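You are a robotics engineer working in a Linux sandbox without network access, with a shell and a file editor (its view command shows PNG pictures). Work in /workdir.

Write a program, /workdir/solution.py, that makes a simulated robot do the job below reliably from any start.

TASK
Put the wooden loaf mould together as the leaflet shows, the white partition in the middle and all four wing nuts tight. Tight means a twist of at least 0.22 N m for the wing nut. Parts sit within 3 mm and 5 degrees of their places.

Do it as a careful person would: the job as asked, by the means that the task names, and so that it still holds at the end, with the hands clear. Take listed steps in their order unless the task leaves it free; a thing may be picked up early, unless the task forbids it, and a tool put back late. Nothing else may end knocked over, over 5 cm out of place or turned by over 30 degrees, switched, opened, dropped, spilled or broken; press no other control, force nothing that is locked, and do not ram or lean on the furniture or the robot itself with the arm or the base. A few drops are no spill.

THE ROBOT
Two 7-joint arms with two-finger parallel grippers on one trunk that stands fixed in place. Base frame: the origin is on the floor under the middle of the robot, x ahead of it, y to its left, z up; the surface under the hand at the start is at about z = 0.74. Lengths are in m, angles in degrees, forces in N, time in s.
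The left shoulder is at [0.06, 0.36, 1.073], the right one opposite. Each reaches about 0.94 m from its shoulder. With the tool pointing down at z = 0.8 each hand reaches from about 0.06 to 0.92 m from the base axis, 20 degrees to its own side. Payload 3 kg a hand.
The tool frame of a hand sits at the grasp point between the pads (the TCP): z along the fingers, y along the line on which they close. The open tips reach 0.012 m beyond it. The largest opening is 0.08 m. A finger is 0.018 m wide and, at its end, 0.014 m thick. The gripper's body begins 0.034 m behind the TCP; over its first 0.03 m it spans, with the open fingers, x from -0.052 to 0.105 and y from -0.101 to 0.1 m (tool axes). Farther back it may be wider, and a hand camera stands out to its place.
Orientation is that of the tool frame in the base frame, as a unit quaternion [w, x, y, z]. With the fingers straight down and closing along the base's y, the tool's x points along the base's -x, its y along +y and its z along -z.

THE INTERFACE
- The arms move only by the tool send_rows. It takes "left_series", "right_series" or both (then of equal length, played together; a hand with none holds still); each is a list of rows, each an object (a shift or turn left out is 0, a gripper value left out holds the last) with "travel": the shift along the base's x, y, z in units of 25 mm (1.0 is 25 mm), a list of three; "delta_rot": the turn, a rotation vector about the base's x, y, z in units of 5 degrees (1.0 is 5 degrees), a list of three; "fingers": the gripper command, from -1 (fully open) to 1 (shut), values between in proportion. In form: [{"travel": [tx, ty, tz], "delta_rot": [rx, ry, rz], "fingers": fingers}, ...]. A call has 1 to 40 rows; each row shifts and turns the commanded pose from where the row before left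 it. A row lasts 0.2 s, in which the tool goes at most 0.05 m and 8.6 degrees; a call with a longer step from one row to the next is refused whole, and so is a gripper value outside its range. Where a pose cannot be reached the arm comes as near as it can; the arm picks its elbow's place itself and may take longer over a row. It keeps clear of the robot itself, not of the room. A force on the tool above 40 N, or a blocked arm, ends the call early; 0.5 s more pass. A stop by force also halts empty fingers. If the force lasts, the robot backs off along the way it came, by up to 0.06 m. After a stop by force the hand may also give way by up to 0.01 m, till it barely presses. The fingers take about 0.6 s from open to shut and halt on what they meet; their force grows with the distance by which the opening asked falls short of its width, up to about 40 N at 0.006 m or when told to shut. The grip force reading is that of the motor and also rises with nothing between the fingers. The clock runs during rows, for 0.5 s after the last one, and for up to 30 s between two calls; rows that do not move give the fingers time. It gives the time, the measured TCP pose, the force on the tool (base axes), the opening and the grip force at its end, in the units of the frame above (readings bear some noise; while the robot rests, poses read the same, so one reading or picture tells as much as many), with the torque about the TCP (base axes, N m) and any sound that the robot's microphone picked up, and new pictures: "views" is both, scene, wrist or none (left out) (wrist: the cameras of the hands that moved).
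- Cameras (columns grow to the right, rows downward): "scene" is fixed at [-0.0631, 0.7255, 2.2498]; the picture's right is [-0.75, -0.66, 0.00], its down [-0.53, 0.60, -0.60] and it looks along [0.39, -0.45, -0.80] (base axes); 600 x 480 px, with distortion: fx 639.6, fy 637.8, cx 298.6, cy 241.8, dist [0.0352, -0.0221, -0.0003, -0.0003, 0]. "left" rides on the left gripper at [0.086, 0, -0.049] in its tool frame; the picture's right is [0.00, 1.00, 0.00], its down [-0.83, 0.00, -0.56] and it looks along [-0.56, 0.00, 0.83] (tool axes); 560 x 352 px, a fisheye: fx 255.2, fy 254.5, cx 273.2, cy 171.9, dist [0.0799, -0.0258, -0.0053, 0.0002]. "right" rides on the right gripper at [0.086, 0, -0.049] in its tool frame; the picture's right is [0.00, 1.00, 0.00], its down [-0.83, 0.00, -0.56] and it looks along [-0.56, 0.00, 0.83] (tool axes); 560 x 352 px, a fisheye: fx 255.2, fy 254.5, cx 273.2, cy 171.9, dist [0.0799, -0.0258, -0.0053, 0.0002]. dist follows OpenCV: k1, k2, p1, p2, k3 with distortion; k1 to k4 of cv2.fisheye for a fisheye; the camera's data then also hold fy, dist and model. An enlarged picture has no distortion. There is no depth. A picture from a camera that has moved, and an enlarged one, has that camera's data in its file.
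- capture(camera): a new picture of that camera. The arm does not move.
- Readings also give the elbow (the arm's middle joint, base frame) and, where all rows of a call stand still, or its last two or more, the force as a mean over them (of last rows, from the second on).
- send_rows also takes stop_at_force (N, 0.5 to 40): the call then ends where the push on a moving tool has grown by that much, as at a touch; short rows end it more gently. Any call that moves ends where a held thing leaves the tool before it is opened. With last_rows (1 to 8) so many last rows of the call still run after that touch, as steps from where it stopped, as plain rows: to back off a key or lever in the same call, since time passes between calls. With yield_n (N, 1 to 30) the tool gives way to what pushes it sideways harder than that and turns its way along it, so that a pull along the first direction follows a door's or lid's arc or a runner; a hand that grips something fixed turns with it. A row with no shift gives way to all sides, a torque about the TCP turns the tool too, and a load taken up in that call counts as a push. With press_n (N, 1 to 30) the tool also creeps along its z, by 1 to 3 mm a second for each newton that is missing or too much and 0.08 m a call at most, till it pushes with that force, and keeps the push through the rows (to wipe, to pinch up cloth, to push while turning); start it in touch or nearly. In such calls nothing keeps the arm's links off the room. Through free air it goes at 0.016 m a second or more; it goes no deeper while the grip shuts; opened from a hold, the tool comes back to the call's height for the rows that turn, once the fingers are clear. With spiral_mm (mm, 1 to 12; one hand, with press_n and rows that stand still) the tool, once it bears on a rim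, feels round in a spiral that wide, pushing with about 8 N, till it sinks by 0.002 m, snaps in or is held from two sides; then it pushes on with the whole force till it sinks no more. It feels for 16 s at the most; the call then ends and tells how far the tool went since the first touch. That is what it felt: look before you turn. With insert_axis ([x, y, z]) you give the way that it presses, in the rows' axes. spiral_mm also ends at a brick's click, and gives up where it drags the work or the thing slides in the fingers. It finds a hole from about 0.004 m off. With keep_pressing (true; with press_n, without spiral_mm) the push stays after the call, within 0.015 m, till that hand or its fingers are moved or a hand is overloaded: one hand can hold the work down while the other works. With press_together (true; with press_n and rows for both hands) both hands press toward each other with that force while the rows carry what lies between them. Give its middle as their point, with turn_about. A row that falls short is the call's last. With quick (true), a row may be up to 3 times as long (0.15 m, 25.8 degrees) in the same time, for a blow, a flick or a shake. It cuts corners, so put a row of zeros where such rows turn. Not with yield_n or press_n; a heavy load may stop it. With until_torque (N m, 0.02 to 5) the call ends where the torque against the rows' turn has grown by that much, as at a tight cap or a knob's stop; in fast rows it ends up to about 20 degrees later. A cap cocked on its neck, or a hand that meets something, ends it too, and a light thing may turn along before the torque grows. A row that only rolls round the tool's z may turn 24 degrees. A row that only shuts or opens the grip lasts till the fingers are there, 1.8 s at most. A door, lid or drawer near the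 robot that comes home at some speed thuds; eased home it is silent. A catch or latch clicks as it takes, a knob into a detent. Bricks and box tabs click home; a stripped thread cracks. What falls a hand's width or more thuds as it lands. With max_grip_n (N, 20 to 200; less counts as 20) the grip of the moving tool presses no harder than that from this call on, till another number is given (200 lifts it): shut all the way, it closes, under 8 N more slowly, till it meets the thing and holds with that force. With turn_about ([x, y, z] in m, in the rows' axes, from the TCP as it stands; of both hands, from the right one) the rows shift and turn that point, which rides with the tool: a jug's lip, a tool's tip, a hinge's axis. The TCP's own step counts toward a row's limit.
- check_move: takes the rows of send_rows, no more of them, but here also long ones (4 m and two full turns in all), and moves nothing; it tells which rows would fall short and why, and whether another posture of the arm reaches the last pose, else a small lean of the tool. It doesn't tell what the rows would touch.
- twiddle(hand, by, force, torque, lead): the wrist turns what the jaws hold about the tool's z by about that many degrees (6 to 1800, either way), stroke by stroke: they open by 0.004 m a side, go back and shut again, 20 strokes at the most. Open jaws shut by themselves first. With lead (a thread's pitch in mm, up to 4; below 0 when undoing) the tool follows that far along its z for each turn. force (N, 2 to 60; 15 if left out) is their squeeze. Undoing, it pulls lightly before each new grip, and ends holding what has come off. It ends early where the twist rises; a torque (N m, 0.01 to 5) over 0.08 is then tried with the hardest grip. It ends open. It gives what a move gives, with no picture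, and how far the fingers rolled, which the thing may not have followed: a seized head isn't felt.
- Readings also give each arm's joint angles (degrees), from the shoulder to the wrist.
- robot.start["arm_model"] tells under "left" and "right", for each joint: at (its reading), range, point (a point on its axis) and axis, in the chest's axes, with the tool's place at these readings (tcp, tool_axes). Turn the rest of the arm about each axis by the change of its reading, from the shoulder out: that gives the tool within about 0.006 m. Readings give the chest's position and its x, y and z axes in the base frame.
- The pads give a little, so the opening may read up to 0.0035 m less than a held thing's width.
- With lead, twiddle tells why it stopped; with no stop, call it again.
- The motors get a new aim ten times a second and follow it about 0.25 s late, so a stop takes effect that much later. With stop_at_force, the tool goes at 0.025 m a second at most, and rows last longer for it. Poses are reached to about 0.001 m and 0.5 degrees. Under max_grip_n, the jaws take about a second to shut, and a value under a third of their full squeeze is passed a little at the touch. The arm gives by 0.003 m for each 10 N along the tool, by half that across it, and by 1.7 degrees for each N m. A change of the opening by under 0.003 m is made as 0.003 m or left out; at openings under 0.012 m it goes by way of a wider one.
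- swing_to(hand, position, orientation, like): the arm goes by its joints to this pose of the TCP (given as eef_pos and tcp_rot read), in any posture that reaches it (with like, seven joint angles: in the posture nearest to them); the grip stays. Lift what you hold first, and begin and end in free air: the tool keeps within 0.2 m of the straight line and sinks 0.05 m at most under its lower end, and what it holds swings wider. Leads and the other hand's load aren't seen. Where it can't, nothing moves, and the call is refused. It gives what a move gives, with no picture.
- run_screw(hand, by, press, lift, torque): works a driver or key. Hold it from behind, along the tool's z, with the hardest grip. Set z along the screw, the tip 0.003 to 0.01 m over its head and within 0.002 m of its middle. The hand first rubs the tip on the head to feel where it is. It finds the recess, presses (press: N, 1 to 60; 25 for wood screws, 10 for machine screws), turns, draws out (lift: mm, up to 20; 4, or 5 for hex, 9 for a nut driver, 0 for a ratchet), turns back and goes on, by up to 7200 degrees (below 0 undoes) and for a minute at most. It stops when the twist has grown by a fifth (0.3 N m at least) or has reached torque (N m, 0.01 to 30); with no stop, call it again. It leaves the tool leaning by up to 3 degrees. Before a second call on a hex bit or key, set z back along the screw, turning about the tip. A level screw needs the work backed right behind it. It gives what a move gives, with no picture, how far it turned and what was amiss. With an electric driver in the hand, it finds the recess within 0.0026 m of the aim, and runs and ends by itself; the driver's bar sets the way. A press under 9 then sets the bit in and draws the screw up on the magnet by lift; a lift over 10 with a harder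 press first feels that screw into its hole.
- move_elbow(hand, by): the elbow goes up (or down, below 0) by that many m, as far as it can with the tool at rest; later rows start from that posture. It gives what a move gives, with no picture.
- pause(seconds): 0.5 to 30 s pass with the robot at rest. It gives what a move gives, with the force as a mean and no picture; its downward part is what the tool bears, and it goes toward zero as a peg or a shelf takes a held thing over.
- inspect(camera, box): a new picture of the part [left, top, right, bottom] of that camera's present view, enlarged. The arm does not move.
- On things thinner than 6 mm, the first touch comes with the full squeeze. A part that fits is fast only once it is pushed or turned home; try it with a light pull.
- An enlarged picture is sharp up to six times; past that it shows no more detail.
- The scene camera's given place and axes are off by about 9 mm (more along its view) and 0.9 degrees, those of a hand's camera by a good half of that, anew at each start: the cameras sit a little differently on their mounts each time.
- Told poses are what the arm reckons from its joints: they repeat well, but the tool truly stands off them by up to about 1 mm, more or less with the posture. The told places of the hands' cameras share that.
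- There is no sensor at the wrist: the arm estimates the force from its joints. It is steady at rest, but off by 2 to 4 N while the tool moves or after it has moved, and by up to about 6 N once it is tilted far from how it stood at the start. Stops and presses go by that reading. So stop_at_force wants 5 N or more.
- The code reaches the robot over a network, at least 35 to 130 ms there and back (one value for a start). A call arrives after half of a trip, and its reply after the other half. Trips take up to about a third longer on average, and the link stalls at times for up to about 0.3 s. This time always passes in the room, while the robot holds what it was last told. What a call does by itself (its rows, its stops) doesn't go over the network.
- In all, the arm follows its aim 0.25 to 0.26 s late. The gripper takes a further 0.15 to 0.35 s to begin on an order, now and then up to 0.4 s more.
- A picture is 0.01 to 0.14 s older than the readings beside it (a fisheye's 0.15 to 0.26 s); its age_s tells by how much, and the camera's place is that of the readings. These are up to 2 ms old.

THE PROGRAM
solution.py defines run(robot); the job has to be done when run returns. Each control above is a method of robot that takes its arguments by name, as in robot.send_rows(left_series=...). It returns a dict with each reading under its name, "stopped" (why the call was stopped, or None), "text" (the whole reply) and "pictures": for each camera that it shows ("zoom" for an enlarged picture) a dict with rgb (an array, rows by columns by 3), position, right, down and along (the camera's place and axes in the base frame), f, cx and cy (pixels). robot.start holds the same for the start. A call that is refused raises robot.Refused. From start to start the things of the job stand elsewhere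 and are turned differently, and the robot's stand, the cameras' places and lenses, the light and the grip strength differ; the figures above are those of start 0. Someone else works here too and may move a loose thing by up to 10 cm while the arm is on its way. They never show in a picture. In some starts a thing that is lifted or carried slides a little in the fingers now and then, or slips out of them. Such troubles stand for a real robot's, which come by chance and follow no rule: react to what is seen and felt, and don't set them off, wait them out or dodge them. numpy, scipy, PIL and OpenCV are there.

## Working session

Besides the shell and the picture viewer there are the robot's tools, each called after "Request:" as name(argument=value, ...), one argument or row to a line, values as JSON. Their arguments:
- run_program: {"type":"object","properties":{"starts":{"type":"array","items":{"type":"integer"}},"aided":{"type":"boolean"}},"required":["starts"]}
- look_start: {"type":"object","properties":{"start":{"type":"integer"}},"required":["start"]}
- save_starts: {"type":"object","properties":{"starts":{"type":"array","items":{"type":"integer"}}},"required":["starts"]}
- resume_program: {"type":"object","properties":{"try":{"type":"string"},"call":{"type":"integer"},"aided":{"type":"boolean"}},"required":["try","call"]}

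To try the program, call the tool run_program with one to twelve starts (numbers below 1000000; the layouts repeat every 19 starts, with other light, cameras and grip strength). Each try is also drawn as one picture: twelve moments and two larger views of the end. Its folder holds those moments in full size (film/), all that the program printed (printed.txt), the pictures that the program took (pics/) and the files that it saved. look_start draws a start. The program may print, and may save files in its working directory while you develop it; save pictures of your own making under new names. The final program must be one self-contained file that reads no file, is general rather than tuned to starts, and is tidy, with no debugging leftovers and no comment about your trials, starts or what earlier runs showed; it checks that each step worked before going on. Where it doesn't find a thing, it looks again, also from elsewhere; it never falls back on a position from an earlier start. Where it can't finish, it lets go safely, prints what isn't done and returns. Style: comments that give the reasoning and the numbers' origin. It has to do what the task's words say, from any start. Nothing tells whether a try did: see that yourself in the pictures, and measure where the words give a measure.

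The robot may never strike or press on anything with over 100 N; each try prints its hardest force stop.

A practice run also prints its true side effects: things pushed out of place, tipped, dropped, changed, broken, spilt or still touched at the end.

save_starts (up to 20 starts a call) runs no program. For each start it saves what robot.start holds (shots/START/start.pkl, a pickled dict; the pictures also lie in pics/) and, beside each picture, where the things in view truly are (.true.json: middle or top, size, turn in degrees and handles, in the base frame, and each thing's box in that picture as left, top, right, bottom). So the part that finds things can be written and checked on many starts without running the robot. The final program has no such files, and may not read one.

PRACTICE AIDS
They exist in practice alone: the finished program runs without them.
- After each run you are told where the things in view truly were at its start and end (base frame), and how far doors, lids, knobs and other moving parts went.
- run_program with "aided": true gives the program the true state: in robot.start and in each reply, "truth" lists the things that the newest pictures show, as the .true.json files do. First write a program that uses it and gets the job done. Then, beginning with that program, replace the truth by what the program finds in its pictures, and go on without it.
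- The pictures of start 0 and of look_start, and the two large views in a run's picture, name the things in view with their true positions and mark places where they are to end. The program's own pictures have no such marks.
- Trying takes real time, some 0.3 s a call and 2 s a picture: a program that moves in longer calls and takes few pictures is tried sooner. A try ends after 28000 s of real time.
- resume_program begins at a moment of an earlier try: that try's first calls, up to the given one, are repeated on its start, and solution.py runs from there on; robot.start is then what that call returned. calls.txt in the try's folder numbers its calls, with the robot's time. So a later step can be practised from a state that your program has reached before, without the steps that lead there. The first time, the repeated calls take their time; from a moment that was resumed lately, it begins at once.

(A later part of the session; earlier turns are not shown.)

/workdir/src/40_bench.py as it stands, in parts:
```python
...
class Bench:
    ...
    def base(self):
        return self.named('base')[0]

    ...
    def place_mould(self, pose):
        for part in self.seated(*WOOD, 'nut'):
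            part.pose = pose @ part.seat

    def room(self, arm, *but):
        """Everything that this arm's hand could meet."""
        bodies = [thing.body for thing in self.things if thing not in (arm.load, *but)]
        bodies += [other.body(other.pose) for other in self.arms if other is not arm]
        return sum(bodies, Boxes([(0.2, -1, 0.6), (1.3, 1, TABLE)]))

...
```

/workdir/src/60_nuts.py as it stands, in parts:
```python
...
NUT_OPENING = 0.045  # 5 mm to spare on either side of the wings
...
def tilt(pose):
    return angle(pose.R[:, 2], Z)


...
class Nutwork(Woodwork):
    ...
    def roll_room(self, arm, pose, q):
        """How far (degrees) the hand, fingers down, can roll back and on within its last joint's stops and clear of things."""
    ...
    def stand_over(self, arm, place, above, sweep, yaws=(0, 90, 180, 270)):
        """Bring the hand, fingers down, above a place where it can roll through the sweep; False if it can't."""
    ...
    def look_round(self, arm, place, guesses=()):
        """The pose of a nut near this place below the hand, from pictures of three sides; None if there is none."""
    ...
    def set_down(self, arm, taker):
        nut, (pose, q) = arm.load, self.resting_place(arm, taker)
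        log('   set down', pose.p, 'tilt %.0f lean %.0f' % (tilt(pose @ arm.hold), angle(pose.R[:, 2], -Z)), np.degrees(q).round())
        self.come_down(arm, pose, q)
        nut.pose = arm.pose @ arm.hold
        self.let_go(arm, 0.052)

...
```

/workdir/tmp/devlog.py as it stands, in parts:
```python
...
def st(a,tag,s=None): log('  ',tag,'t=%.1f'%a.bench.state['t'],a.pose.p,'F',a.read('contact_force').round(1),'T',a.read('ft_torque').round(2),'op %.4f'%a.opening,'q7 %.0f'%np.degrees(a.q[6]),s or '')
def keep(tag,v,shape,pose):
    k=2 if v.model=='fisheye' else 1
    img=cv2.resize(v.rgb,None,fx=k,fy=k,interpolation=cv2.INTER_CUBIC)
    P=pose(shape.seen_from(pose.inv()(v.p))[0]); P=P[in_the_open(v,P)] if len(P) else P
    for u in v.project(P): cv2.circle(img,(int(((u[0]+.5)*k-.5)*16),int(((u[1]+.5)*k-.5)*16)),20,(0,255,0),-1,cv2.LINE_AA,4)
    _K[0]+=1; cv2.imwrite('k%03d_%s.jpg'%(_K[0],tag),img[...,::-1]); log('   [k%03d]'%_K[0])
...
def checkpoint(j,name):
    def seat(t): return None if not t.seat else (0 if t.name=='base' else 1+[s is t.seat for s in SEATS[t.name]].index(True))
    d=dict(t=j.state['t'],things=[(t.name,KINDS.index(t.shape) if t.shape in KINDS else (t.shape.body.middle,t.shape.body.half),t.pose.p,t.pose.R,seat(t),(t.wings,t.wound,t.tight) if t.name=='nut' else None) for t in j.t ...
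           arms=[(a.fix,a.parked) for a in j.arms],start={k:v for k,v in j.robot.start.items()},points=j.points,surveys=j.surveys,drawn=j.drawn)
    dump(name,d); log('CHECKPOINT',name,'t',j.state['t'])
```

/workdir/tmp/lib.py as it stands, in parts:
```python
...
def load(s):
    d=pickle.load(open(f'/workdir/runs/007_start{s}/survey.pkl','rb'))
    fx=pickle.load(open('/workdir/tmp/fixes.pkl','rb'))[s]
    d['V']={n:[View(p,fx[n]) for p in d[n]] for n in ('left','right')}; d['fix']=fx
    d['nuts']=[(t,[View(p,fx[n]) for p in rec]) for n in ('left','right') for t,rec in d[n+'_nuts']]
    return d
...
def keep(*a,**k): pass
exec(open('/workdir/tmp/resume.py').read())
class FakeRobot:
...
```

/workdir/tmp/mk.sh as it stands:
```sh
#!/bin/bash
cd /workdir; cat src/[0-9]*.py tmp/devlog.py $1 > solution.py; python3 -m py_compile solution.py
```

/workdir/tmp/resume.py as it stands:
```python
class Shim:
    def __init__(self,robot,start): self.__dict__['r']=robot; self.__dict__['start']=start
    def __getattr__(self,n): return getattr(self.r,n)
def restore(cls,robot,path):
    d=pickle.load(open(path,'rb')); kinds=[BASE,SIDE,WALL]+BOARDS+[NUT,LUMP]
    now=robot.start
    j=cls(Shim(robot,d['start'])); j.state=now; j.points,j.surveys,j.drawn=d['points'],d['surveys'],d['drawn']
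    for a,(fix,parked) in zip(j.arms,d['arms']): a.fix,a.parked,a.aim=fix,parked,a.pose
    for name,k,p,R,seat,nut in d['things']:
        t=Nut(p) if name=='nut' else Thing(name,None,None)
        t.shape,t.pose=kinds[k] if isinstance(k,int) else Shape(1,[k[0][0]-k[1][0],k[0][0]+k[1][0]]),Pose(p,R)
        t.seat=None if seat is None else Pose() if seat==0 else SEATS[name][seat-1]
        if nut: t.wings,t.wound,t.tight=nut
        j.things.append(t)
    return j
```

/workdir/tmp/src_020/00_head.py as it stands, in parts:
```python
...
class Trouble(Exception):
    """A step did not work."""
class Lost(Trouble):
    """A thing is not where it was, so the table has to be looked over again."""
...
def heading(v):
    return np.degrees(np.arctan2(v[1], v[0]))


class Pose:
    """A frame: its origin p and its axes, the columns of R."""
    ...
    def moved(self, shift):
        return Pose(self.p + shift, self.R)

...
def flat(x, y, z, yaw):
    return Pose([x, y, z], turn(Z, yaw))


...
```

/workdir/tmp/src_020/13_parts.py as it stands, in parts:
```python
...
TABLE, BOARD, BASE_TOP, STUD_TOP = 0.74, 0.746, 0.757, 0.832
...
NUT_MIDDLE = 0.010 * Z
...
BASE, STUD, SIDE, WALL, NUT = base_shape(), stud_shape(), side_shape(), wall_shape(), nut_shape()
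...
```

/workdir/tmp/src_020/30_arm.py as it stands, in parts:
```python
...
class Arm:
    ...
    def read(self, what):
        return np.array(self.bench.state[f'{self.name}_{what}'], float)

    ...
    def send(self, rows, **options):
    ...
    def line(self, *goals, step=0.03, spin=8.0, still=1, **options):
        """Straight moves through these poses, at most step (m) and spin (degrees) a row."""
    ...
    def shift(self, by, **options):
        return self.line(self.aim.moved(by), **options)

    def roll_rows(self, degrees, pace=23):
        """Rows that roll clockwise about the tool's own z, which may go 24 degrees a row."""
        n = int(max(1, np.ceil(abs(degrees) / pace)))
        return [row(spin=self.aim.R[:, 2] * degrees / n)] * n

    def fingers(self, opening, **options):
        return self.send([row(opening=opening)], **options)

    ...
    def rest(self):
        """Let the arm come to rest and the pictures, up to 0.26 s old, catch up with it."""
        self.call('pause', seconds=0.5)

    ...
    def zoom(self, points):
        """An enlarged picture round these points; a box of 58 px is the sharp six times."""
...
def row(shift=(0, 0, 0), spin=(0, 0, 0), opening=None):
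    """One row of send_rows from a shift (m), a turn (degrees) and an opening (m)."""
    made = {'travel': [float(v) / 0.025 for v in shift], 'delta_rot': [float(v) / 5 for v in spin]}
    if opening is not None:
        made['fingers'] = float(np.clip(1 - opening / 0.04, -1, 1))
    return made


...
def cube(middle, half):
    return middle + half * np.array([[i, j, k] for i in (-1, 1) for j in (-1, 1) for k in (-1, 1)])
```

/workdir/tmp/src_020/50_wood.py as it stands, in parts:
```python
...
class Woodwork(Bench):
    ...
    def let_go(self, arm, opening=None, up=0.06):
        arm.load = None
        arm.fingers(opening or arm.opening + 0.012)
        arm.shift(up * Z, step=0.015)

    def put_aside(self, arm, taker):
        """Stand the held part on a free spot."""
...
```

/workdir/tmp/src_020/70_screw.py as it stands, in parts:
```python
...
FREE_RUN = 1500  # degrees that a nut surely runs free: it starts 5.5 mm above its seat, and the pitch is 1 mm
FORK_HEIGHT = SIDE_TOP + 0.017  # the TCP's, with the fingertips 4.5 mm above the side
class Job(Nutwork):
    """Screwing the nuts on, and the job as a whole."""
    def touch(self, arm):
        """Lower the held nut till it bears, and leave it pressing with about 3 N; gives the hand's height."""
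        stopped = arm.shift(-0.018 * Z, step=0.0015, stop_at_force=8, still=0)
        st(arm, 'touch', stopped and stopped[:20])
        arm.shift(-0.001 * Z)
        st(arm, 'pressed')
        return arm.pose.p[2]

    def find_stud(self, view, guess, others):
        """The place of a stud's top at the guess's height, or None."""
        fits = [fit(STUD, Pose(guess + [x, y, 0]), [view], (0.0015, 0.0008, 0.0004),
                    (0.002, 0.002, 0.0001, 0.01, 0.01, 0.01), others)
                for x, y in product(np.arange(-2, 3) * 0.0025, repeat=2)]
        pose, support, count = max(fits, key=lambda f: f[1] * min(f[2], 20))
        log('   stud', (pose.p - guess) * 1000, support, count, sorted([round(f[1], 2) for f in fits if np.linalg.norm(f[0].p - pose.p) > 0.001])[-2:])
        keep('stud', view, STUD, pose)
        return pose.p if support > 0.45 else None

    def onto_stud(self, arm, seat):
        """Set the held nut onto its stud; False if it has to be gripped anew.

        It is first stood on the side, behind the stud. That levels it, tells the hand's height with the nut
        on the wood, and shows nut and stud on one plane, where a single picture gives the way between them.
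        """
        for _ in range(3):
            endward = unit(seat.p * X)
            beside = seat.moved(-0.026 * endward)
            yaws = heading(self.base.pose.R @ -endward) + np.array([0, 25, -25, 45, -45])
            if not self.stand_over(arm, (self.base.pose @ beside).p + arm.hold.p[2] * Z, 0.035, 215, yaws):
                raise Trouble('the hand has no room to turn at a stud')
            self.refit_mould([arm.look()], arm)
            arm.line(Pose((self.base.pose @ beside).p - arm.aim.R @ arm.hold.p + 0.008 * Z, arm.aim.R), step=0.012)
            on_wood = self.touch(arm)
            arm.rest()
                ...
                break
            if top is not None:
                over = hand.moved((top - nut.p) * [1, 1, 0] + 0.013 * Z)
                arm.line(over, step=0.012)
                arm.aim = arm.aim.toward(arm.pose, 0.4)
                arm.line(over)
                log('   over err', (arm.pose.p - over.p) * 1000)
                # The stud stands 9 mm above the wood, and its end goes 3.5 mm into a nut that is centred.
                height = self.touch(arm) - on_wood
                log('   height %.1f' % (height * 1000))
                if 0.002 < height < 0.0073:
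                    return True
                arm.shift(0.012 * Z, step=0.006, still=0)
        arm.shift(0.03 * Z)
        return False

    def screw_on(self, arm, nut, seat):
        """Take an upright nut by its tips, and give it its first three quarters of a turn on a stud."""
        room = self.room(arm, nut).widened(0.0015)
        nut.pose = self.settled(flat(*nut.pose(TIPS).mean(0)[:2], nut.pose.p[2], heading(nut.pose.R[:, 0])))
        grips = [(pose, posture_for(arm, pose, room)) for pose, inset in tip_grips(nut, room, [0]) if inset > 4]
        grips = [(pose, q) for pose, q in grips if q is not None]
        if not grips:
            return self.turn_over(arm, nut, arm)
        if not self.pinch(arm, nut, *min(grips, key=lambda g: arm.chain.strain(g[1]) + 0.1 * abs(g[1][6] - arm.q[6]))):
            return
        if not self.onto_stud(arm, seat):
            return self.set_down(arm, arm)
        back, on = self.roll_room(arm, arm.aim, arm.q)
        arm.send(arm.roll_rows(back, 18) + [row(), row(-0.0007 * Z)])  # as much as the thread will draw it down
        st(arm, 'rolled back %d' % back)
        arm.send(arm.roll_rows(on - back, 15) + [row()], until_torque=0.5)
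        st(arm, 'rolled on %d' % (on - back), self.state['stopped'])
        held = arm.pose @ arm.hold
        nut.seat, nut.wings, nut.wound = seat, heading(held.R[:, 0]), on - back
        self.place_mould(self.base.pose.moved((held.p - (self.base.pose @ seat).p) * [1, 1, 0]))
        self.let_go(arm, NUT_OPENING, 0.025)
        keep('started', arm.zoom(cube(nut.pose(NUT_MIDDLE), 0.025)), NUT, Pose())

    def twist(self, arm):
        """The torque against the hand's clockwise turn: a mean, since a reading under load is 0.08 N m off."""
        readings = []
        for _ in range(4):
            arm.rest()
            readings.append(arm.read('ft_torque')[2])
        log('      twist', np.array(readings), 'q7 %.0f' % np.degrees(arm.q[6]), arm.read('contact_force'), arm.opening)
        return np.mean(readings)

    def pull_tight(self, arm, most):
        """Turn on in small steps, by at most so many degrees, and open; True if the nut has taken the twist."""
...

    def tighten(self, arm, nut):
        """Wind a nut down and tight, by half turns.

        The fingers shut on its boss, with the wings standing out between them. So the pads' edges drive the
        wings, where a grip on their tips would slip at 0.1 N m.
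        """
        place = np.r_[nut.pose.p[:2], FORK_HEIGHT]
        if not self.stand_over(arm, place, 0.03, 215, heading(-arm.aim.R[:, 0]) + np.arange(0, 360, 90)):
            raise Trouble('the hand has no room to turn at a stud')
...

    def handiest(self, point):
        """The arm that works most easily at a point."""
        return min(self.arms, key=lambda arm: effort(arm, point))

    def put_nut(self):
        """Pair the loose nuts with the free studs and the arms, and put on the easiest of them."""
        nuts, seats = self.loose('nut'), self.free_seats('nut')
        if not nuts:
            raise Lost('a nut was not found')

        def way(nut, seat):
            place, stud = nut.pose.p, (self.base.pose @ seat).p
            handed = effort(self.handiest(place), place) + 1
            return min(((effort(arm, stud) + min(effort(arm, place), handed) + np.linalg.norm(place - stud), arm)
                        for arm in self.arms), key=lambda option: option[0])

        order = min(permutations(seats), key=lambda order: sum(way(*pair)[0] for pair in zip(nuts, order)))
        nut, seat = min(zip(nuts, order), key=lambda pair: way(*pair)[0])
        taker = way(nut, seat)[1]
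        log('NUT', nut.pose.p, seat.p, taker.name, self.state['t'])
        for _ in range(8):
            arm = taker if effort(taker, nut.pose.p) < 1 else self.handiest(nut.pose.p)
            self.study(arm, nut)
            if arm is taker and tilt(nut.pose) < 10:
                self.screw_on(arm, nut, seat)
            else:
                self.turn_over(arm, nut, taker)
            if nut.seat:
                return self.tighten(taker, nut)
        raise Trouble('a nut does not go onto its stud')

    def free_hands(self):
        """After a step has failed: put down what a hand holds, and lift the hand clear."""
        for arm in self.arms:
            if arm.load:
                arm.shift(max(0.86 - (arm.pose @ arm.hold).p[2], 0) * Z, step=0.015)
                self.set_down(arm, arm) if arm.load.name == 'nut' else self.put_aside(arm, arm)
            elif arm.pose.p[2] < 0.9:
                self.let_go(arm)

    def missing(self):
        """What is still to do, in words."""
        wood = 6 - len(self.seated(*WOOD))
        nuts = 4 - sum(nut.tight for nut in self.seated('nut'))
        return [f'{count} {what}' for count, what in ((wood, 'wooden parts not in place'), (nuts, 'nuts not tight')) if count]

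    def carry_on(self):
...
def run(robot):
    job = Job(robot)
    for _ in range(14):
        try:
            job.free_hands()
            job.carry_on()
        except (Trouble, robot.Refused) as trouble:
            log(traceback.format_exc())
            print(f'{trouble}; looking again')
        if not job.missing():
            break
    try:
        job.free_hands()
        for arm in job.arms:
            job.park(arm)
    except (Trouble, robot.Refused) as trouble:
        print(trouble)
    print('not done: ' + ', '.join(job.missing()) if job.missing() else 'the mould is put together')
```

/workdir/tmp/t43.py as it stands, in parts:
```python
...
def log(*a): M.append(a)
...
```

```bash
cd /workdir; python3 - <<'EOF'
p='src/70_screw.py'; s=open(p).read()

a=s.index('    def touch(self, arm):'); b=s.index('    def find_stud(')
s=s[:a]+'''    def touch(self, arm):
        """Lower the held nut till it bears, and leave it pressing with about 3 N; gives the hand's height.

        The force reading may jump in free air, so a touch counts only once it repeats.
        """
        for _ in range(4):
            was = arm.pose.p[2]
            stopped = arm.shift(-0.015 * Z, step=0.0015, stop_at_force=8, still=0)
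            st(arm, 'touch', stopped and stopped[:20])
            if was - arm.pose.p[2] < 0.001:
                break
        arm.shift(-0.001 * Z)
        st(arm, 'pressed')
        return arm.pose.p[2]

'''+s[b:]
s=s.replace("return pose.p if support > 0.45 else None","return pose.p if support > 0.3 else None")

s=s.replace('''                height = self.touch(arm) - on_wood
                log('   height %.1f' % (height * 1000))
                if 0.002 < height < 0.0073:
                    return True
                arm.shift(0.012 * Z, step=0.006, still=0)
''','''                arm.load.seat = seat  # should it slip now, the stud is the first place to look for it
                height = self.touch(arm) - on_wood
                log('   height %.1f' % (height * 1000))
                if 0.002 < height < 0.0073:
                    return True
                arm.shift(0.012 * Z, step=0.006, still=0)
                arm.load.seat = None
''')

a=s.index("        back, on = self.roll_room(arm, arm.aim, arm.q)\n        arm.send(arm.roll_rows(back, 18)"); b=s.index('    def twist(self, arm):')
s=s[:a]+'''        held = arm.pose @ arm.hold
        self.place_mould(self.base.pose.moved((held.p - (self.base.pose @ seat).p) * [1, 1, 0]))
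        arm.load, nut.wound = None, min(self.roll_room(arm, arm.aim, arm.q)[1], 180)
        arm.send(arm.roll_rows(nut.wound, 12) + [row()], until_torque=0.5)
        st(arm, 'rolled on %d' % nut.wound, self.state['stopped'])
        self.let_go(arm, NUT_OPENING, 0.025)

'''+s[b:]
s=s.replace("and give it its first three quarters of a turn on a stud.","set it onto a stud and give it its first half turn, if the wrist has room.")
s=s.replace('''        for _ in range(4):
            arm.rest()
            readings.append''','''        for _ in range(2):
            arm.rest()
            readings.append''')

a=s.index('    def tighten(self, arm, nut):'); b=s.index('    def handiest(')
s=s[:a]+'''    def straddle(self, arm, nut):
        """See that a nut sits on its stud, and bring the fingers down round it; gives the heading of its wings."""
        yaws = heading(-arm.aim.R[:, 0]) + np.arange(0, 360, 90)
        if not self.stand_over(arm, np.r_[nut.pose.p[:2], FORK_HEIGHT], 0.035, 215, yaws):
            raise Trouble('the hand has no room to turn at a stud')
        place = nut.pose.p + max(0.0055 - nut.wound / 360000, 0) * Z
        pose = self.look_round(arm, place + NUT_MIDDLE, [flat(*place, yaw) for yaw in range(0, 180, 20)])
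        if not pose or tilt(pose) > 15:
            nut.seat = None
            raise Lost('a nut is not on its stud')
        self.place_mould(self.base.pose.moved((pose(0.008 * Z) - nut.pose.p) * [1, 1, 0]))
        arm.fingers(NUT_OPENING + 0.005)
        over = Pose([*nut.pose.p[:2], arm.aim.p[2]], arm.aim.R)
        if arm.line(over, over.moved((FORK_HEIGHT - over.p[2]) * Z), step=0.005, stop_at_force=10):
            raise Lost('the fingers met something on the way to a stud')
        return heading(pose.R[:, 0])

    def wind(self, arm, nut, wings):
        """Wind a nut down and tight, by half turns; this ends early if the fingers don't get its boss.

        The fingers shut on the boss, with the wings standing out between them. So the pads' edges drive the
        wings, where a grip on their tips would slip at 0.1 N m.
        """
        while nut.wound < 12 * 360 and not nut.tight:
            back, on = self.roll_room(arm, arm.aim, arm.q)
            last = on - np.clip(on - back - 200, 0, 25)  # some room is kept for the last pull
            start = last - 200 + (heading(arm.aim.R[:, 0]) - wings - last + 200) % 180
            arm.send(arm.roll_rows(start) + [row((FORK_HEIGHT - arm.aim.p[2]) * Z), row(opening=0)])
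            st(arm, 'grip %d..%d' % (start, last))
            if not 0.0095 < arm.opening < 0.0155:  # the boss tapers from 15 to 12 mm, and the pads give a little
                return
            wings = heading(arm.aim.R[:, 0])
            rows = arm.roll_rows(last - start, 18 if nut.wound + last - start < FREE_RUN else 6)
            stopped = arm.send([row(-0.0005 * Z)] + rows, until_torque=0.3)  # down by half a turn's pitch
            st(arm, 'stroke %d' % nut.wound, stopped and stopped[:60])
            if stopped:
                nut.tight = self.pull_tight(arm, self.roll_room(arm, arm.aim, arm.q)[1])
            else:
                arm.fingers(NUT_OPENING)
            nut.wound += (wings - heading(arm.aim.R[:, 0]) + 60) % 360 - 50
            wings = heading(arm.aim.R[:, 0]) + (10 if stopped else 0)  # under load the wings lag

    def tighten(self, arm, nut):
        for _ in range(4):
            self.wind(arm, nut, self.straddle(arm, nut))
            self.let_go(arm, NUT_OPENING, 0.035)
            if nut.tight:
                log('TIGHT', nut.wound / 360, self.state['t'])
                keep('done', arm.zoom(cube(nut.pose(NUT_MIDDLE), 0.025)), NUT, Pose())
                return
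        raise Trouble('a nut does not draw tight')

'''+s[b:]

s=s.replace('''        nut, seat = min(zip(nuts, order), key=lambda pair: way(*pair)[0])
        taker''','''        nut, seat = min(zip(nuts, order), key=lambda pair: (pair[0].support < 0.14, way(*pair)[0]))  # doubtful ones last
        taker''')

a=s.index('    def free_hands(self):'); b=s.index('    def missing(self):')
s=s[:a]+'''    def free_hands(self):
        """After a step has failed: put down what a hand holds, and lift the hand clear."""
        for arm in self.arms:
            if arm.load:
                arm.load.seat = None
                arm.shift(max(0.86 - (arm.pose @ arm.hold).p[2], 0) * Z, step=0.015)
                try:
                    self.set_down(arm, arm) if arm.load.name == 'nut' else self.put_aside(arm, arm)
                except (Trouble, self.robot.Refused):
                    if arm.load:  # with no way to a free spot, it is stood on whatever lies beneath it
                        arm.shift((TABLE - arm.aim.p[2]) * Z, step=0.005, stop_at_force=8)
            if arm.load or arm.pose.p[2] < 0.9:
                self.let_go(arm)

'''+s[b:]
s=s.replace('''            log(traceback.format_exc())
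''','''            log(traceback.format_exc())
            log(guard(job))
''')
open(p,'w').write(s)
open('tmp/devlog.py','a').write('''
_TROUBLES=[0]; MAX_TROUBLES=3; MAX_T=2600
def guard(job):
    _TROUBLES[0]+=1
    if _TROUBLES[0]>=MAX_TROUBLES or job.state['t']>MAX_T: raise SystemError('dev guard')
    return 'TROUBLE %d t %.0f'%(_TROUBLES[0],job.state['t'])
''')
s=open('tmp/devlog.py').read().replace("(t.wings,t.wound,t.tight)","(t.support,t.wound,t.tight)"); open('tmp/devlog.py','w').write(s)
s=open('tmp/resume.py').read().replace("t.wings,t.wound,t.tight=nut","t.support,t.wound,t.tight=nut"); open('tmp/resume.py','w').write(s)
EOF
cat tmp/t43.py; cat tmp/lib.py
```

```text
exec(open('/workdir/tmp/lib.py').read())
LOG=log
M=[]
def log(*a): M.append(a)
P=pickle.load(open('/workdir/tmp/nutposes2.pkl','rb'))
def assembled(s):
    j=Job.__new__(Job); Woodwork.__init__(j,FakeRobot(start(s))); j.duds=[]
    W=things_of(s); j.things=[t for t in W if t.name in('board','leaflet','base')]; j.base.seat=Pose()
    for n in ('side','end wall','partition'):
        for seat in SEATS[n]:
            t=Thing(n,SIDE if n=='side' else WALL,None); t.seat=seat; j.things.append(t)
    j.place_mould(j.base.pose)
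    for a in j.arms: put(a,a.chain.postures(Pose([0.33,0.52*a.sign,1.08],hand_axes(25*a.sign)))[0])
    return j
if __name__=='__main__':
  for s in STARTS:
    j=assembled(s); nuts=[]
    for p,R in P[s]:
        n=Nut(p); n.shape,n.pose=NUT,j.settled(Pose(p,R)); n.d=(n.pose.p-p)[2]*1000; nuts.append(n)
    j.things+=nuts
    for n in nuts:
        a=j.handiest(n.pose.p); t0=time.time(); M.clear()
        msg='%d tilt %.0f settle %.1f far %.2f'%(s,tilt(n.pose),n.d,a.stretch(n.pose.p))
        try:
            pose,q,w=j.turning_grip(a,n); t1=time.time()
            was=a.q; put(a,q,w); a.load,a.hold=n,pose.inv()@n.pose
            try:
                p2,q2=j.resting_place(a,a)
                LOG(msg,M[0][0],M[0][1],'w %.0f'%(w*1000),'-> tilt %.0f dist %.2f strain %.1f'%(tilt(p2@a.hold),np.linalg.norm(p2.p-pose.p),a.chain.strain(q2)),'%.1f %.1fs'%(t1-t0,time.time()-t1))
            finally: a.load=None; put(a,was)
        except Trouble as e: LOG(msg,'TROUBLE',e,M[:1],'%.1fs'%(time.time()-t0))
import glob,pickle,time,sys
from PIL import Image
for f in sorted(glob.glob('/workdir/src/[0-9]*.py')): exec(compile(open(f).read(),f,'exec'))
def log(*a): print(*[(np.array2string(np.round(x,4),separator=',',suppress_small=True) if isinstance(x,np.ndarray) else ('%.4g'%x if isinstance(x,float) else x)) for x in a])
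def save(name,ims,cols,size=None):
    ims=[Image.fromarray(np.clip(i,0,255).astype(np.uint8)).convert('RGB') for i in ims]
    if size: ims=[i.resize((size,int(size*i.height/i.width)),Image.LANCZOS) for i in ims]
    w=max(i.width for i in ims); h=max(i.height for i in ims)
    W=Image.new('RGB',(w*cols,h*((len(ims)+cols-1)//cols)))
    for k,i in enumerate(ims): W.paste(i,((k%cols)*w,(k//cols)*h))
    W.save('/workdir/tmp/'+name+'.png')
def rect(view,pose,hx,hy,res):
    xs=np.arange(-hx,hx,res)+res/2; ys=np.arange(-hy,hy,res)+res/2
    G=np.stack([*np.meshgrid(xs,-ys),np.zeros((len(ys),len(xs)))],-1)
    uv=view.project(pose(G)).astype(np.float32)
    return cv2.remap(view.rgb,uv[...,0],uv[...,1],cv2.INTER_CUBIC)
STARTS=[0,2,5,6,8,9,10,11,12,14,18]
def load(s):
    d=pickle.load(open(f'/workdir/runs/007_start{s}/survey.pkl','rb'))
    fx=pickle.load(open('/workdir/tmp/fixes.pkl','rb'))[s]
    d['V']={n:[View(p,fx[n]) for p in d[n]] for n in ('left','right')}; d['fix']=fx
    d['nuts']=[(t,[View(p,fx[n]) for p in rec]) for n in ('left','right') for t,rec in d[n+'_nuts']]
    return d
def uv_(r,fix=np.zeros(6)): return View(r[0],fix,r[1],r[2])
def draw(view,shape,pose,k=1,others=(),fingers=True,img=None,col=(0,255,0)):
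    if img is None: img=cv2.resize(view.rgb,None,fx=k,fy=k,interpolation=cv2.INTER_CUBIC)
    P,Tn=shape.seen_from(pose.inv()(view.p)); P=pose(P); P=P[in_the_open(view,P,others,fingers)]
    for u in view.project(P): cv2.circle(img,(int(((u[0]+.5)*k-.5)*16),int(((u[1]+.5)*k-.5)*16)),20,col,-1,cv2.LINE_AA,4)
    return img
import json
def truth(s):
    tr=json.load(open(f'/workdir/shots/{s%19}/pics/000_scene.true.json')); return tr if isinstance(tr,list) else tr['things']
def start(s): return pickle.load(open(f'/workdir/shots/{s}/start.pkl','rb'))
def chains(s):
    st=start(s); return {n:Chain(st['arm_model'][n],np.array(st['chest position'])) for n in ('left','right')}
def things_of(s):
    o=[]
    for name,k,p,R in pickle.load(open('/workdir/tmp/worlds.pkl','rb'))[s]:
        sh=([BASE,SIDE,WALL]+BOARDS)[k] if name!='leaflet' else Shape(1,[k[0][0]-k[1][0],k[0][0]+k[1][0]])
        o.append(Thing(name,sh,Pose(p,R)))
    return o
def st(*a,**k): pass
def keep(*a,**k): pass
exec(open('/workdir/tmp/resume.py').read())
class FakeRobot:
    class Refused(Exception): pass
    def __init__(self,start): self.start=dict(start)
def offline(path,cls=None):
    d=pickle.load(open(path,'rb')); return restore(cls or Job,FakeRobot(d['start']),path)
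def put(arm,q,opening=0.08):
    p=arm.chain.fk(q)[0]; s=arm.bench.state; x,y,z,w=Rot.from_matrix(p.R).as_quat()
    s[arm.name+'_eef_pos']=p.p; s[arm.name+'_tcp_rot']=[w,x,y,z]; s[arm.name+'_joint angles']=np.degrees(q); s[arm.name+'_opening']=opening; arm.aim=p
def dump(*a): pass
```

```bash
cd /workdir; grep -n -B6 -A14 "height -" runs/020_start34/log.txt | cut -c1-230 | head -60
```

```text
(no output)
```

```bash
cd /workdir; grep -n -E "touch t|pressed t|height " runs/020_start34/log.txt | cut -c1-260 | head -30
```

```text
185:   touch t=584.2 [0.6042,0.2153,0.8404] F [1.5,0.4,0.7] T [-0.19, 0.29,-0.03] op 0.0347 q7 -119 stopped in row 10 (l
186:   pressed t=585.2 [0.6042,0.2153,0.8403] F [1. ,0.6,3.4] T [-0.17, 0.32,-0.03] op 0.0347 q7 -119 
193:   touch t=592.4 [0.6305,0.2209,0.8465] F [0.2,1.4,2.9] T [-0.26, 0.03, 0.09] op 0.0345 q7 -121 stopped in row 6 (le
194:   pressed t=593.4 [0.6305,0.2208,0.8465] F [-0.6, 1.6, 5.3] T [-0.26, 0.01, 0.11] op 0.0345 q7 -121 
195:   height 6.2
269:   touch t=891.0 [0.4477,0.0734,0.8401] F [1. ,0.4,1. ] T [-0.03, 0.18,-0.1 ] op 0.0347 q7 7 stopped in row 9 (le
270:   pressed t=892.0 [0.4478,0.0734,0.84  ] F [0.5,0.6,3.2] T [-0.03, 0.19,-0.11] op 0.0347 q7 7 
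277:   touch t=898.9 [0.4236,0.0677,0.8463] F [1.2,1. ,0.9] T [-0.2 ,-0.01, 0.  ] op 0.0347 q7 9 stopped in row 6 (le
278:   pressed t=899.9 [0.4236,0.0677,0.8463] F [0.8,1.5,3.5] T [-0.2 , 0.  ,-0.01] op 0.0347 q7 9 
279:   height 6.3
349:   touch t=1107.9 [0.4473,0.0739,0.8416] F [1.5,0.6,1.1] T [-0.1 , 0.09, 0.05] op 0.0347 q7 8 stopped in row 10 (l
350:   pressed t=1109.0 [0.4469,0.074 ,0.8416] F [1.3,0.9,3.6] T [-0.12, 0.11, 0.04] op 0.0347 q7 8 
360:   touch t=1120.9 [0.447 ,0.0744,0.8419] F [1.5,0.8,1. ] T [-0.11, 0.17, 0.  ] op 0.0347 q7 7 stopped in row 7 (le
361:   pressed t=1122.0 [0.4471,0.0744,0.8418] F [0.9,1. ,3.6] T [-0.09, 0.15, 0.01] op 0.0347 q7 7 
371:   touch t=1134.2 [0.4468,0.0746,0.8416] F [ 1.4,-0.5, 1.6] T [0.19,0.24,0.05] op 0.0347 q7 7 stopped in row 9 (le
372:   pressed t=1135.2 [0.4468,0.0746,0.8416] F [ 1. ,-0.1, 3.7] T [0.18,0.24,0.06] op 0.0347 q7 7 
393:   touch t=1193.2 [0.4483,0.0743,0.841 ] F [2.3,2.4,0.9] T [-0.25, 0.19,-0.07] op 0.0347 q7 76 stopped in row 8 (le
394:   pressed t=1194.3 [0.4484,0.0743,0.841 ] F [1.7,2.9,3.5] T [-0.23, 0.18,-0.07] op 0.0347 q7 76 
403:   touch t=1204.2 [0.4481,0.0738,0.841 ] F [1.3,1.8,2.2] T [-0.15, 0.25,-0.12] op 0.0347 q7 76 stopped in row 7 (le
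404:   pressed t=1205.2 [0.4476,0.0739,0.841 ] F [0.9,2.4,3.3] T [-0.28, 0.19,-0.04] op 0.0347 q7 76 
414:   touch t=1217.3 [0.4477,0.0734,0.8411] F [1.8,0.5,0.9] T [-0.07, 0.14,-0.06] op 0.0347 q7 76 stopped in row 8 (le
415:   pressed t=1218.4 [0.4478,0.0734,0.841 ] F [1.2,1. ,3.5] T [-0.06, 0.16,-0.05] op 0.0347 q7 76 
436:   touch t=1274.2 [0.4485,0.0743,0.8414] F [1.7,1.4,0.9] T [-0.14, 0.02,-0.12] op 0.0347 q7 95 stopped in row 9 (le
437:   pressed t=1275.2 [0.4486,0.0741,0.8414] F [1.5,3.8,3.1] T [-0.16, 0.03,-0.15] op 0.0347 q7 95 
446:   touch t=1284.5 [0.448 ,0.0728,0.8579] F [-0.9, 2.1, 5.3] T [-0.08, 0.09,-0.16] op 0.0347 q7 95 stopped in row 4 (le
447:   pressed t=1285.5 [0.4481,0.0729,0.8578] F [1.2,1.3,5.8] T [-0.1 , 0.04,-0.15] op 0.0347 q7 95 
456:   touch t=1294.6 [0.4486,0.0732,0.8512] F [ 2.9, 2.7,-0.7] T [-0.08, 0.15,-0.2 ] op 0.0347 q7 96 stopped in row 4 (le
457:   pressed t=1295.6 [0.4484,0.0733,0.8508] F [4.2,3.9,0.6] T [-0.05, 0.16,-0.23] op 0.0347 q7 96 
477:   touch t=1349.3 [0.4482,0.0733,0.841 ] F [0.3,1. ,0.8] T [-0.03, 0.  , 0.08] op 0.0347 q7 77 stopped in row 9 (le
478:   pressed t=1350.3 [0.4482,0.0733,0.8409] F [-0.3, 1.6, 3.5] T [-0.01,-0.02, 0.07] op 0.0347 q7 77 
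```

```bash
cd /workdir; python3 - <<'EOF'
p='src/70_screw.py'; s=open(p).read()
s=s.replace('''        for _ in range(4):
            was = arm.pose.p[2]
            stopped = arm.shift(-0.015 * Z, step=0.0015, stop_at_force=8, still=0)
            st(arm, 'touch', stopped and stopped[:20])
            if was - arm.pose.p[2] < 0.001:
                break
''','''        height = 0
        for _ in range(4):
            stopped = arm.shift(-0.015 * Z, step=0.0015, stop_at_force=8, still=0)
            st(arm, 'touch', stopped and stopped[:20])
            was, height = height, arm.pose.p[2]
            if abs(was - height) < 0.001:
                break
''')
s=s.replace('''        while nut.wound < 12 * 360 and not nut.tight:
''','''        for _ in range(18):  # it takes about thirteen
''')
s=s.replace('''            nut.wound += (wings - heading(arm.aim.R[:, 0]) + 60) % 360 - 50
''','''            nut.wound += (wings - heading(arm.aim.R[:, 0]) + 60) % 360 - 60
            if nut.tight:
                return
''')
s=s.replace('''        for _ in range(4):
            self.wind(''','''        for _ in range(3):
            self.wind(''')
open(p,'w').write(s)
EOF
timeout 550 python3 tmp/t43.py 2>&1 | cut -c1-170
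```

```text
0 tilt 98 settle 2.8 far 0.70    pick lean -26 cost 12 True w 35 -> tilt 21 dist 0.08 strain 1.6 0.2 0.2s
0 tilt 142 settle 1.2 far 0.60    pick lean -18 cost -5 False w 17 -> tilt 99 dist 0.02 strain 1.7 0.3 0.3s
0 tilt 116 settle 1.8 far 0.45    pick lean -31 cost 19 True w 35 -> tilt 88 dist 0.03 strain 0.7 0.2 0.3s
0 tilt 115 settle -0.4 far 0.69    pick lean -12 cost 46 True w 35 -> tilt 88 dist 0.05 strain 1.0 0.1 0.1s
2 tilt 98 settle 1.5 far 0.38    pick lean -26 cost 9 True w 35 -> tilt 21 dist 0.02 strain 0.8 0.1 0.3s
2 tilt 98 settle 1.3 far 0.56    pick lean -26 cost 7 True w 35 -> tilt 21 dist 0.01 strain 1.3 0.1 0.2s
2 tilt 98 settle -1.6 far 0.61    pick lean 33 cost 2 False w 23 -> tilt 89 dist 0.06 strain 0.8 0.6 0.3s
2 tilt 135 settle 0.1 far 0.47    pick lean -27 cost 57 True w 35 -> tilt 89 dist 0.03 strain 1.4 0.6 0.4s
5 tilt 98 settle 1.0 far 0.48    pick lean -26 cost 7 True w 35 -> tilt 21 dist 0.01 strain 1.1 0.1 0.4s
5 tilt 98 settle 0.3 far 0.69    pick lean -27 cost 12 True w 35 -> tilt 21 dist 0.05 strain 1.5 0.3 0.3s
5 tilt 127 settle -0.8 far 0.51    pick lean 0 cost 1 False w 26 -> tilt 97 dist 0.03 strain 2.1 0.3 0.1s
5 tilt 117 settle 1.3 far 0.56    pick lean 40 cost 55 True w 35 -> tilt 89 dist 0.02 strain 0.8 0.3 0.3s
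6 tilt 132 settle 2.3 far 0.45    pick lean 0 cost -1 False w 17 -> tilt 99 dist 0.07 strain 1.3 0.6 0.2s
6 tilt 108 settle 1.9 far 0.43    pick lean 18 cost -1 False w 29 -> tilt 88 dist 0.04 strain 1.3 0.4 0.2s
6 tilt 87 settle 0.6 far 0.45    pick lean 18 cost -2 False w 29 -> tilt 87 dist 0.03 strain 0.6 0.3 0.3s
6 tilt 123 settle 0.4 far 0.65    pick lean -33 cost -5 False w 30 -> tilt 88 dist 0.08 strain 1.0 0.3 0.1s
8 tilt 95 settle -0.0 far 0.69    pick lean -12 cost 14 True w 35 -> tilt 29 dist 0.06 strain 2.5 0.1 0.1s
8 tilt 96 settle 0.0 far 0.39    pick lean 33 cost -0 False w 25 -> tilt 89 dist 0.04 strain 0.7 0.3 0.3s
8 tilt 98 settle 0.1 far 0.58    pick lean 46 cost 10 True w 35 -> tilt 19 dist 0.03 strain 1.0 0.2 0.3s
8 tilt 117 settle -0.1 far 0.38    pick lean -31 cost 18 True w 35 -> tilt 89 dist 0.01 strain 1.0 0.2 0.4s
9 tilt 125 settle 0.8 far 0.61    pick lean -26 cost 47 True w 35 -> tilt 87 dist 0.05 strain 1.3 0.1 0.5s
9 tilt 102 settle -0.2 far 0.40    pick lean -12 cost 24 True w 35 -> tilt 87 dist 0.01 strain 1.3 0.3 0.3s
9 tilt 98 settle 0.2 far 0.32    pick lean -20 cost 11 True w 35 -> tilt 27 dist 0.06 strain 0.8 0.3 0.1s
9 tilt 118 settle 0.7 far 0.41    pick lean -31 cost 22 True w 35 -> tilt 87 dist 0.02 strain 0.9 0.1 0.3s
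10 tilt 99 settle 1.2 far 0.65    pick lean 51 cost 6 True w 35 -> tilt 15 dist 0.01 strain 1.2 0.2 0.4s
10 tilt 97 settle 1.5 far 0.64    pick lean -26 cost 6 True w 35 -> tilt 20 dist 0.01 strain 1.5 0.1 0.3s
10 tilt 99 settle 1.0 far 0.45    pick lean 46 cost 11 True w 35 -> tilt 20 dist 0.09 strain 1.3 0.1 0.3s
10 tilt 117 settle 2.8 far 0.47    pick lean -31 cost 18 True w 35 -> tilt 89 dist 0.01 strain 0.7 0.1 0.3s
11 tilt 97 settle 2.7 far 0.53    pick lean -20 cost 9 True w 35 -> tilt 26 dist 0.03 strain 1.4 0.1 0.1s
11 tilt 89 settle 0.6 far 0.33    pick lean -20 cost 12 True w 35 -> tilt 18 dist 0.07 strain 0.7 0.1 0.3s
11 tilt 98 settle 2.3 far 0.75    pick lean -26 cost 7 True w 35 -> tilt 21 dist 0.13 strain 1.9 0.2 0.2s
11 tilt 117 settle 2.1 far 0.63    pick lean -31 cost 17 True w 35 -> tilt 89 dist 0.01 strain 0.9 0.1 0.3s
12 tilt 98 settle 0.0 far 0.67    pick lean 40 cost 17 True w 35 -> tilt 25 dist 0.04 strain 1.2 0.2 0.3s
12 tilt 134 settle 0.1 far 0.41    pick lean 0 cost -8 False w 17 -> tilt 115 dist 0.02 strain 1.4 0.5 0.3s
12 tilt 144 settle -0.4 far 0.55    pick lean 18 cost -3 False w 17 -> tilt 123 dist 0.06 strain 1.9 0.3 0.2s
12 tilt 98 settle 1.0 far 0.50    pick lean -20 cost 13 True w 35 -> tilt 27 dist 0.02 strain 1.3 0.3 0.1s
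14 tilt 94 settle -0.2 far 0.64    pick lean -20 cost 4 True w 35 -> tilt 23 dist 0.03 strain 1.6 0.1 0.3s
14 tilt 118 settle 1.1 far 0.51    pick lean -31 cost 22 True w 35 -> tilt 87 dist 0.02 strain 0.8 0.1 0.3s
14 tilt 123 settle -1.1 far 0.33    pick lean 0 cost -1 False w 17 -> tilt 87 dist 0.03 strain 1.2 0.4 0.3s
14 tilt 96 settle -0.9 far 0.35    pick lean 33 cost -3 False w 26 -> tilt 87 dist 0.05 strain 0.5 0.5 0.4s
18 tilt 134 settle 0.6 far 0.73    pick lean -31 cost 62 True w 35 -> tilt 89 dist 0.10 strain 1.4 0.3 0.4s
18 tilt 98 settle -0.3 far 0.34    pick lean -26 cost 9 True w 35 -> tilt 21 dist 0.04 strain 0.9 0.2 0.2s
18 tilt 2 settle -2.6 far 0.64    pick lean 0 cost 3 True w 35 -> tilt 2 dist 0.04 strain 1.2 0.1 0.3s
18 tilt 94 settle 0.0 far 0.68    pick lean -20 cost 7 True w 35 -> tilt 23 dist 0.10 strain 2.4 0.2 0.1s
```

```bash
cd /workdir; tmp/mk.sh tmp/e0.py
```

```text
(no output)
```

Request:
run_program(
  starts=[48,61,44,50],
)

```text
start 48: the program crashed; ended at 527 s after 307 calls; force stops 0; side effects: none; picture: runs/021_start48/film.png
truly, at the start (base frame, m): studded base board middle [0.622, -0.049, 0.786], turned 89.0 degrees; grooved side middle [0.463, 0.139, 0.779], turned -113.0 degrees; end wall middle [0.615, 0.29, 0.779], turned -90.0 degrees; grooved side middle [0.602, -0.286, 0.779], turned -13.0 degrees; end wall middle [0.624, -0.37, 0.779], turned -103.0 degrees; loaf partition middle [0.609, -0.438, 0.779], turned -103.0 degrees; wing nut middle [0.707, 0.279, 0.752], turned 21.0 degrees; wing nut middle [0.703, 0.329, 0.752], turned 153.0 degrees; wing nut middle [0.455, -0.161, 0.746], turned -19.0 degrees; wing nut middle [0.533, -0.377, 0.752], turned 30.0 degrees; left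 mould parts board middle [0.574, 0.26, 0.749], turned -90.0 degrees; right mould parts board middle [0.586, -0.356, 0.749], turned -103.0 degrees; loaf mould leaflet middle [0.925, -0.145, 0.873], turned -90.0 degrees
truly, at the end (base frame, m): studded base board middle [0.622, -0.049, 0.786], turned 89.0 degrees; grooved side middle [0.569, -0.047, 0.79], turned -91.0 degrees; end wall middle [0.625, 0.048, 0.79], turned -91.0 degrees; grooved side middle [0.674, -0.049, 0.79], turned 89.0 degrees; end wall middle [0.618, -0.145, 0.79], turned 89.0 degrees; loaf partition middle [0.615, -0.28, 0.751], turned 18.0 degrees; wing nut middle [0.708, 0.279, 0.752], turned 21.0 degrees; wing nut middle [0.704, 0.328, 0.752], turned 153.0 degrees; wing nut middle [0.455, -0.161, 0.746], turned -19.0 degrees; wing nut middle [0.533, -0.375, 0.752], turned 28.0 degrees
the side slipped out of the fingers; looking again
the partition slipped out of the fingers; looking again
Traceback (most recent call last):
  File "solution.py", line 1993, in run
    job.carry_on()
    ~~~~~~~~~~~~^^
  File "solution.py", line 1965, in carry_on
    self.survey()
    ~~~~~~~~~~~^^
  File "solution.py", line 1153, in survey
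    self.find_parts(views)
    ~~~~~~~~~~~~~~~^^^^^^^
  File "solution.py", line 1564, in find_parts
    super().find_parts(views)
    ~~~~~~~~~~~~~~~~~~^^^^^^^
  File "solution.py", line 1188, in find_parts
    raise Lost('not all the wooden parts were found')
<run_path>.Lost: not all the wooden parts were found

During handling of the above exception, another exception occurred:

Traceback (most recent call last):
  File "solution.py", line 1996, in run
    log(guard(job))
        ~~~~~^^^^^
  File "solution.py", line 2032, in guard
    if _TROUBLES[0]>=MAX_TROUBLES or job.state['t']>MAX_T: raise SystemError('dev guard')
                                                           ^^^^^^^^^^^^^^^^^^^^^^^^^^^^^^
SystemError: dev guard

start 61: the program ran to its end; ended at 1683 s after 961 calls; force stops 0; side effects: none; picture: runs/021_start61/film.png
truly, at the start (base frame, m): studded base board middle [0.521, -0.084, 0.786], turned 3.0 degrees; grooved side middle [0.447, 0.201, 0.779], turned -97.0 degrees; end wall middle [0.546, 0.231, 0.779], turned -101.0 degrees; grooved side middle [0.48, -0.268, 0.779], turned -6.0 degrees; end wall middle [0.511, -0.349, 0.779], turned -96.0 degrees; loaf partition middle [0.504, -0.418, 0.779], turned -96.0 degrees; wing nut middle [0.583, 0.191, 0.752], turned 23.0 degrees; wing nut middle [0.639, 0.266, 0.752], turned -80.0 degrees; wing nut middle [0.388, -0.308, 0.752], turned -6.0 degrees; wing nut middle [0.405, -0.43, 0.752], turned -98.0 degrees; right mould parts board middle [0.472, -0.339, 0.749], turned -96.0 degrees; left mould parts board middle [0.501, 0.21, 0.749], turned -101.0 degrees; loaf mould leaflet middle [0.801, 0.065, 0.873], turned -94.0 degrees
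truly, at the end (base frame, m): studded base board middle [0.48, -0.085, 0.786], turned 2.0 degrees; grooved side middle [0.477, -0.032, 0.79], turned -178.0 degrees; end wall middle [0.383, -0.087, 0.79], turned -178.0 degrees; grooved side middle [0.481, -0.137, 0.79], turned 2.0 degrees; end wall middle [0.575, -0.082, 0.79], turned -178.0 degrees; loaf partition middle [0.479, -0.085, 0.79], turned -178.0 degrees; wing nut middle [0.36, -0.037, 0.833], turned -13.0 degrees; wing nut middle [0.596, -0.028, 0.833], turned -81.0 degrees; wing nut middle [0.364, -0.141, 0.833], turned 180.0 degrees; wing nut middle [0.6, -0.132, 0.833], turned 169.0 degrees; right mould parts board middle [0.472, -0.341, 0.749], turned -96.0 degrees
the mould is put together

start 44: the program crashed; ended at 1495 s after 850 calls; force stops 0; side effects: none; picture: runs/021_start44/film.png
truly, at the start (base frame, m): studded base board middle [0.673, -0.068, 0.786], turned -141.0 degrees; grooved side middle [0.605, 0.179, 0.779], turned -169.0 degrees; end wall middle [0.678, 0.26, 0.779], turned -83.0 degrees; grooved side middle [0.663, -0.298, 0.779], turned 0.0 degrees; end wall middle [0.703, -0.375, 0.779], turned -90.0 degrees; loaf partition middle [0.702, -0.445, 0.779], turned -90.0 degrees; wing nut middle [0.478, 0.217, 0.748], turned -81.0 degrees; wing nut middle [0.475, 0.262, 0.748], turned -8.0 degrees; wing nut middle [0.512, -0.39, 0.752], turned 50.0 degrees; wing nut middle [0.7, -0.485, 0.75], turned 46.0 degrees; right mould parts board middle [0.663, -0.37, 0.749], turned -90.0 degrees; left mould parts board middle [0.642, 0.226, 0.749], turned -83.0 degrees; loaf mould leaflet middle [0.955, 0.015, 0.873], turned -93.0 degrees
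truly, at the end (base frame, m): studded base board middle [0.631, -0.062, 0.786], turned -142.0 degrees; grooved side middle [0.598, -0.02, 0.79], turned -142.0 degrees; end wall middle [0.705, -0.003, 0.79], turned -142.0 degrees; grooved side middle [0.661, -0.103, 0.79], turned 38.0 degrees; end wall middle [0.552, -0.119, 0.79], turned 38.0 degrees; loaf partition middle [0.628, -0.061, 0.79], turned -142.0 degrees; wing nut middle [0.505, -0.092, 0.833], turned 110.0 degrees; wing nut middle [0.47, 0.208, 0.751], turned 34.0 degrees; wing nut middle [0.569, -0.175, 0.833], turned -70.0 degrees; wing nut middle [0.7, -0.485, 0.75], turned 46.0 degrees; left mould parts board middle [0.643, 0.225, 0.749], turned -83.0 degrees
the nut slipped out of the fingers; looking again
the nut slipped out of the fingers; looking again
Traceback (most recent call last):
  File "solution.py", line 1993, in run
    job.carry_on()
    ~~~~~~~~~~~~^^
  File "solution.py", line 1979, in carry_on
    self.put_nut()
    ~~~~~~~~~~~~^^
  File "solution.py", line 1938, in put_nut
    self.turn_over(arm, nut, taker)
    ~~~~~~~~~~~~~~^^^^^^^^^^^^^^^^^
  File "solution.py", line 1742, in turn_over
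    self.set_down(arm, taker)
    ~~~~~~~~~~~~~^^^^^^^^^^^^
  File "solution.py", line 1715, in set_down
    self.come_down(arm, pose, q)
    ~~~~~~~~~~~~~~^^^^^^^^^^^^^^
  File "solution.py", line 1645, in come_down
    arm.travel(pose.moved(0.07 * Z), q)
    ~~~~~~~~~~^^^^^^^^^^^^^^^^^^^^^^^^^
  File "solution.py", line 1001, in travel
    stopped = self.line(*self.route(goal, q), step=0.045, spin=8.5, still=2)
  File "solution.py", line 929, in line
    return self.send(rows + [row()] * still, **options)
           ~~~~~~~~~^^^^^^^^^^^^^^^^^^^^^^^^^^^^^^^^^^^
  File "solution.py", line 909, in send
    stopped = self.call('send_rows', **{self.name + '_series': rows[i:i + 40]}, **options)
  File "solution.py", line 904, in call
    raise Lost(f'the {lost.name} slipped out of the fingers')
<run_path>.Lost: the nut slipped out of the fingers

During handling of the above exception, another exception occurred:

Traceback (most recent call last):
  File "solution.py", line 1996, in run
    log(guard(job))
        ~~~~~^^^^^
  File "solution.py", line 2032, in guard
    if _TROUBLES[0]>=MAX_TROUBLES or job.state['t']>MAX_T: raise SystemError('dev guard')
                                                           ^^^^^^^^^^^^^^^^^^^^^^^^^^^^^^
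SystemError: dev guard

start 50: the program crashed; ended at 470 s after 286 calls; force stops 0; side effects: none; picture: runs/021_start50/film.png
truly, at the start (base frame, m): studded base board middle [0.654, 0.07, 0.786], turned -80.0 degrees; grooved side middle [0.592, 0.279, 0.779], turned 11.0 degrees; end wall middle [0.661, 0.421, 0.779], turned -82.0 degrees; grooved side middle [0.486, -0.301, 0.779], turned -89.0 degrees; end wall middle [0.647, -0.241, 0.779], turned -80.0 degrees; loaf partition middle [0.659, -0.31, 0.779], turned -80.0 degrees; wing nut middle [0.731, 0.37, 0.752], turned 48.0 degrees; wing nut middle [0.47, 0.402, 0.751], turned -161.0 degrees; wing nut middle [0.564, -0.134, 0.749], turned -155.0 degrees; wing nut middle [0.566, -0.291, 0.752], turned 108.0 degrees; right mould parts board middle [0.607, -0.243, 0.749], turned -80.0 degrees; left mould parts board middle [0.626, 0.386, 0.749], turned -82.0 degrees
truly, at the end (base frame, m): studded base board middle [0.655, 0.07, 0.786], turned -80.0 degrees; grooved side middle [0.706, 0.078, 0.79], turned 100.0 degrees; end wall middle [0.637, 0.164, 0.79], turned -81.0 degrees; grooved side middle [0.603, 0.061, 0.79], turned -80.0 degrees; end wall middle [0.67, -0.026, 0.79], turned -81.0 degrees; loaf partition middle [0.68, -0.183, 0.751], turned -105.0 degrees; wing nut middle [0.732, 0.371, 0.752], turned 48.0 degrees; wing nut middle [0.47, 0.402, 0.751], turned -161.0 degrees; wing nut middle [0.564, -0.134, 0.749], turned -155.0 degrees; wing nut middle [0.566, -0.291, 0.752], turned 108.0 degrees; right mould parts board middle [0.607, -0.243, 0.749], turned -80.0 degrees
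the partition slipped out of the fingers; looking again
not all the wooden parts were found; looking again
Traceback (most recent call last):
  File "solution.py", line 1993, in run
    job.carry_on()
    ~~~~~~~~~~~~^^
  File "solution.py", line 1965, in carry_on
    self.survey()
    ~~~~~~~~~~~^^
  File "solution.py", line 1153, in survey
    self.find_parts(views)
    ~~~~~~~~~~~~~~~^^^^^^^
  File "solution.py", line 1564, in find_parts
    super().find_parts(views)
    ~~~~~~~~~~~~~~~~~~^^^^^^^
  File "solution.py", line 1188, in find_parts
    raise Lost('not all the wooden parts were found')
<run_path>.Lost: not all the wooden parts were found

During handling of the above exception, another exception occurred:

Traceback (most recent call last):
  File "solution.py", line 1996, in run
    log(guard(job))
        ~~~~~^^^^^
  File "solution.py", line 2032, in guard
    if _TROUBLES[0]>=MAX_TROUBLES or job.state['t']>MAX_T: raise SystemError('dev guard')
                                                           ^^^^^^^^^^^^^^^^^^^^^^^^^^^^^^
SystemError: dev guard
```

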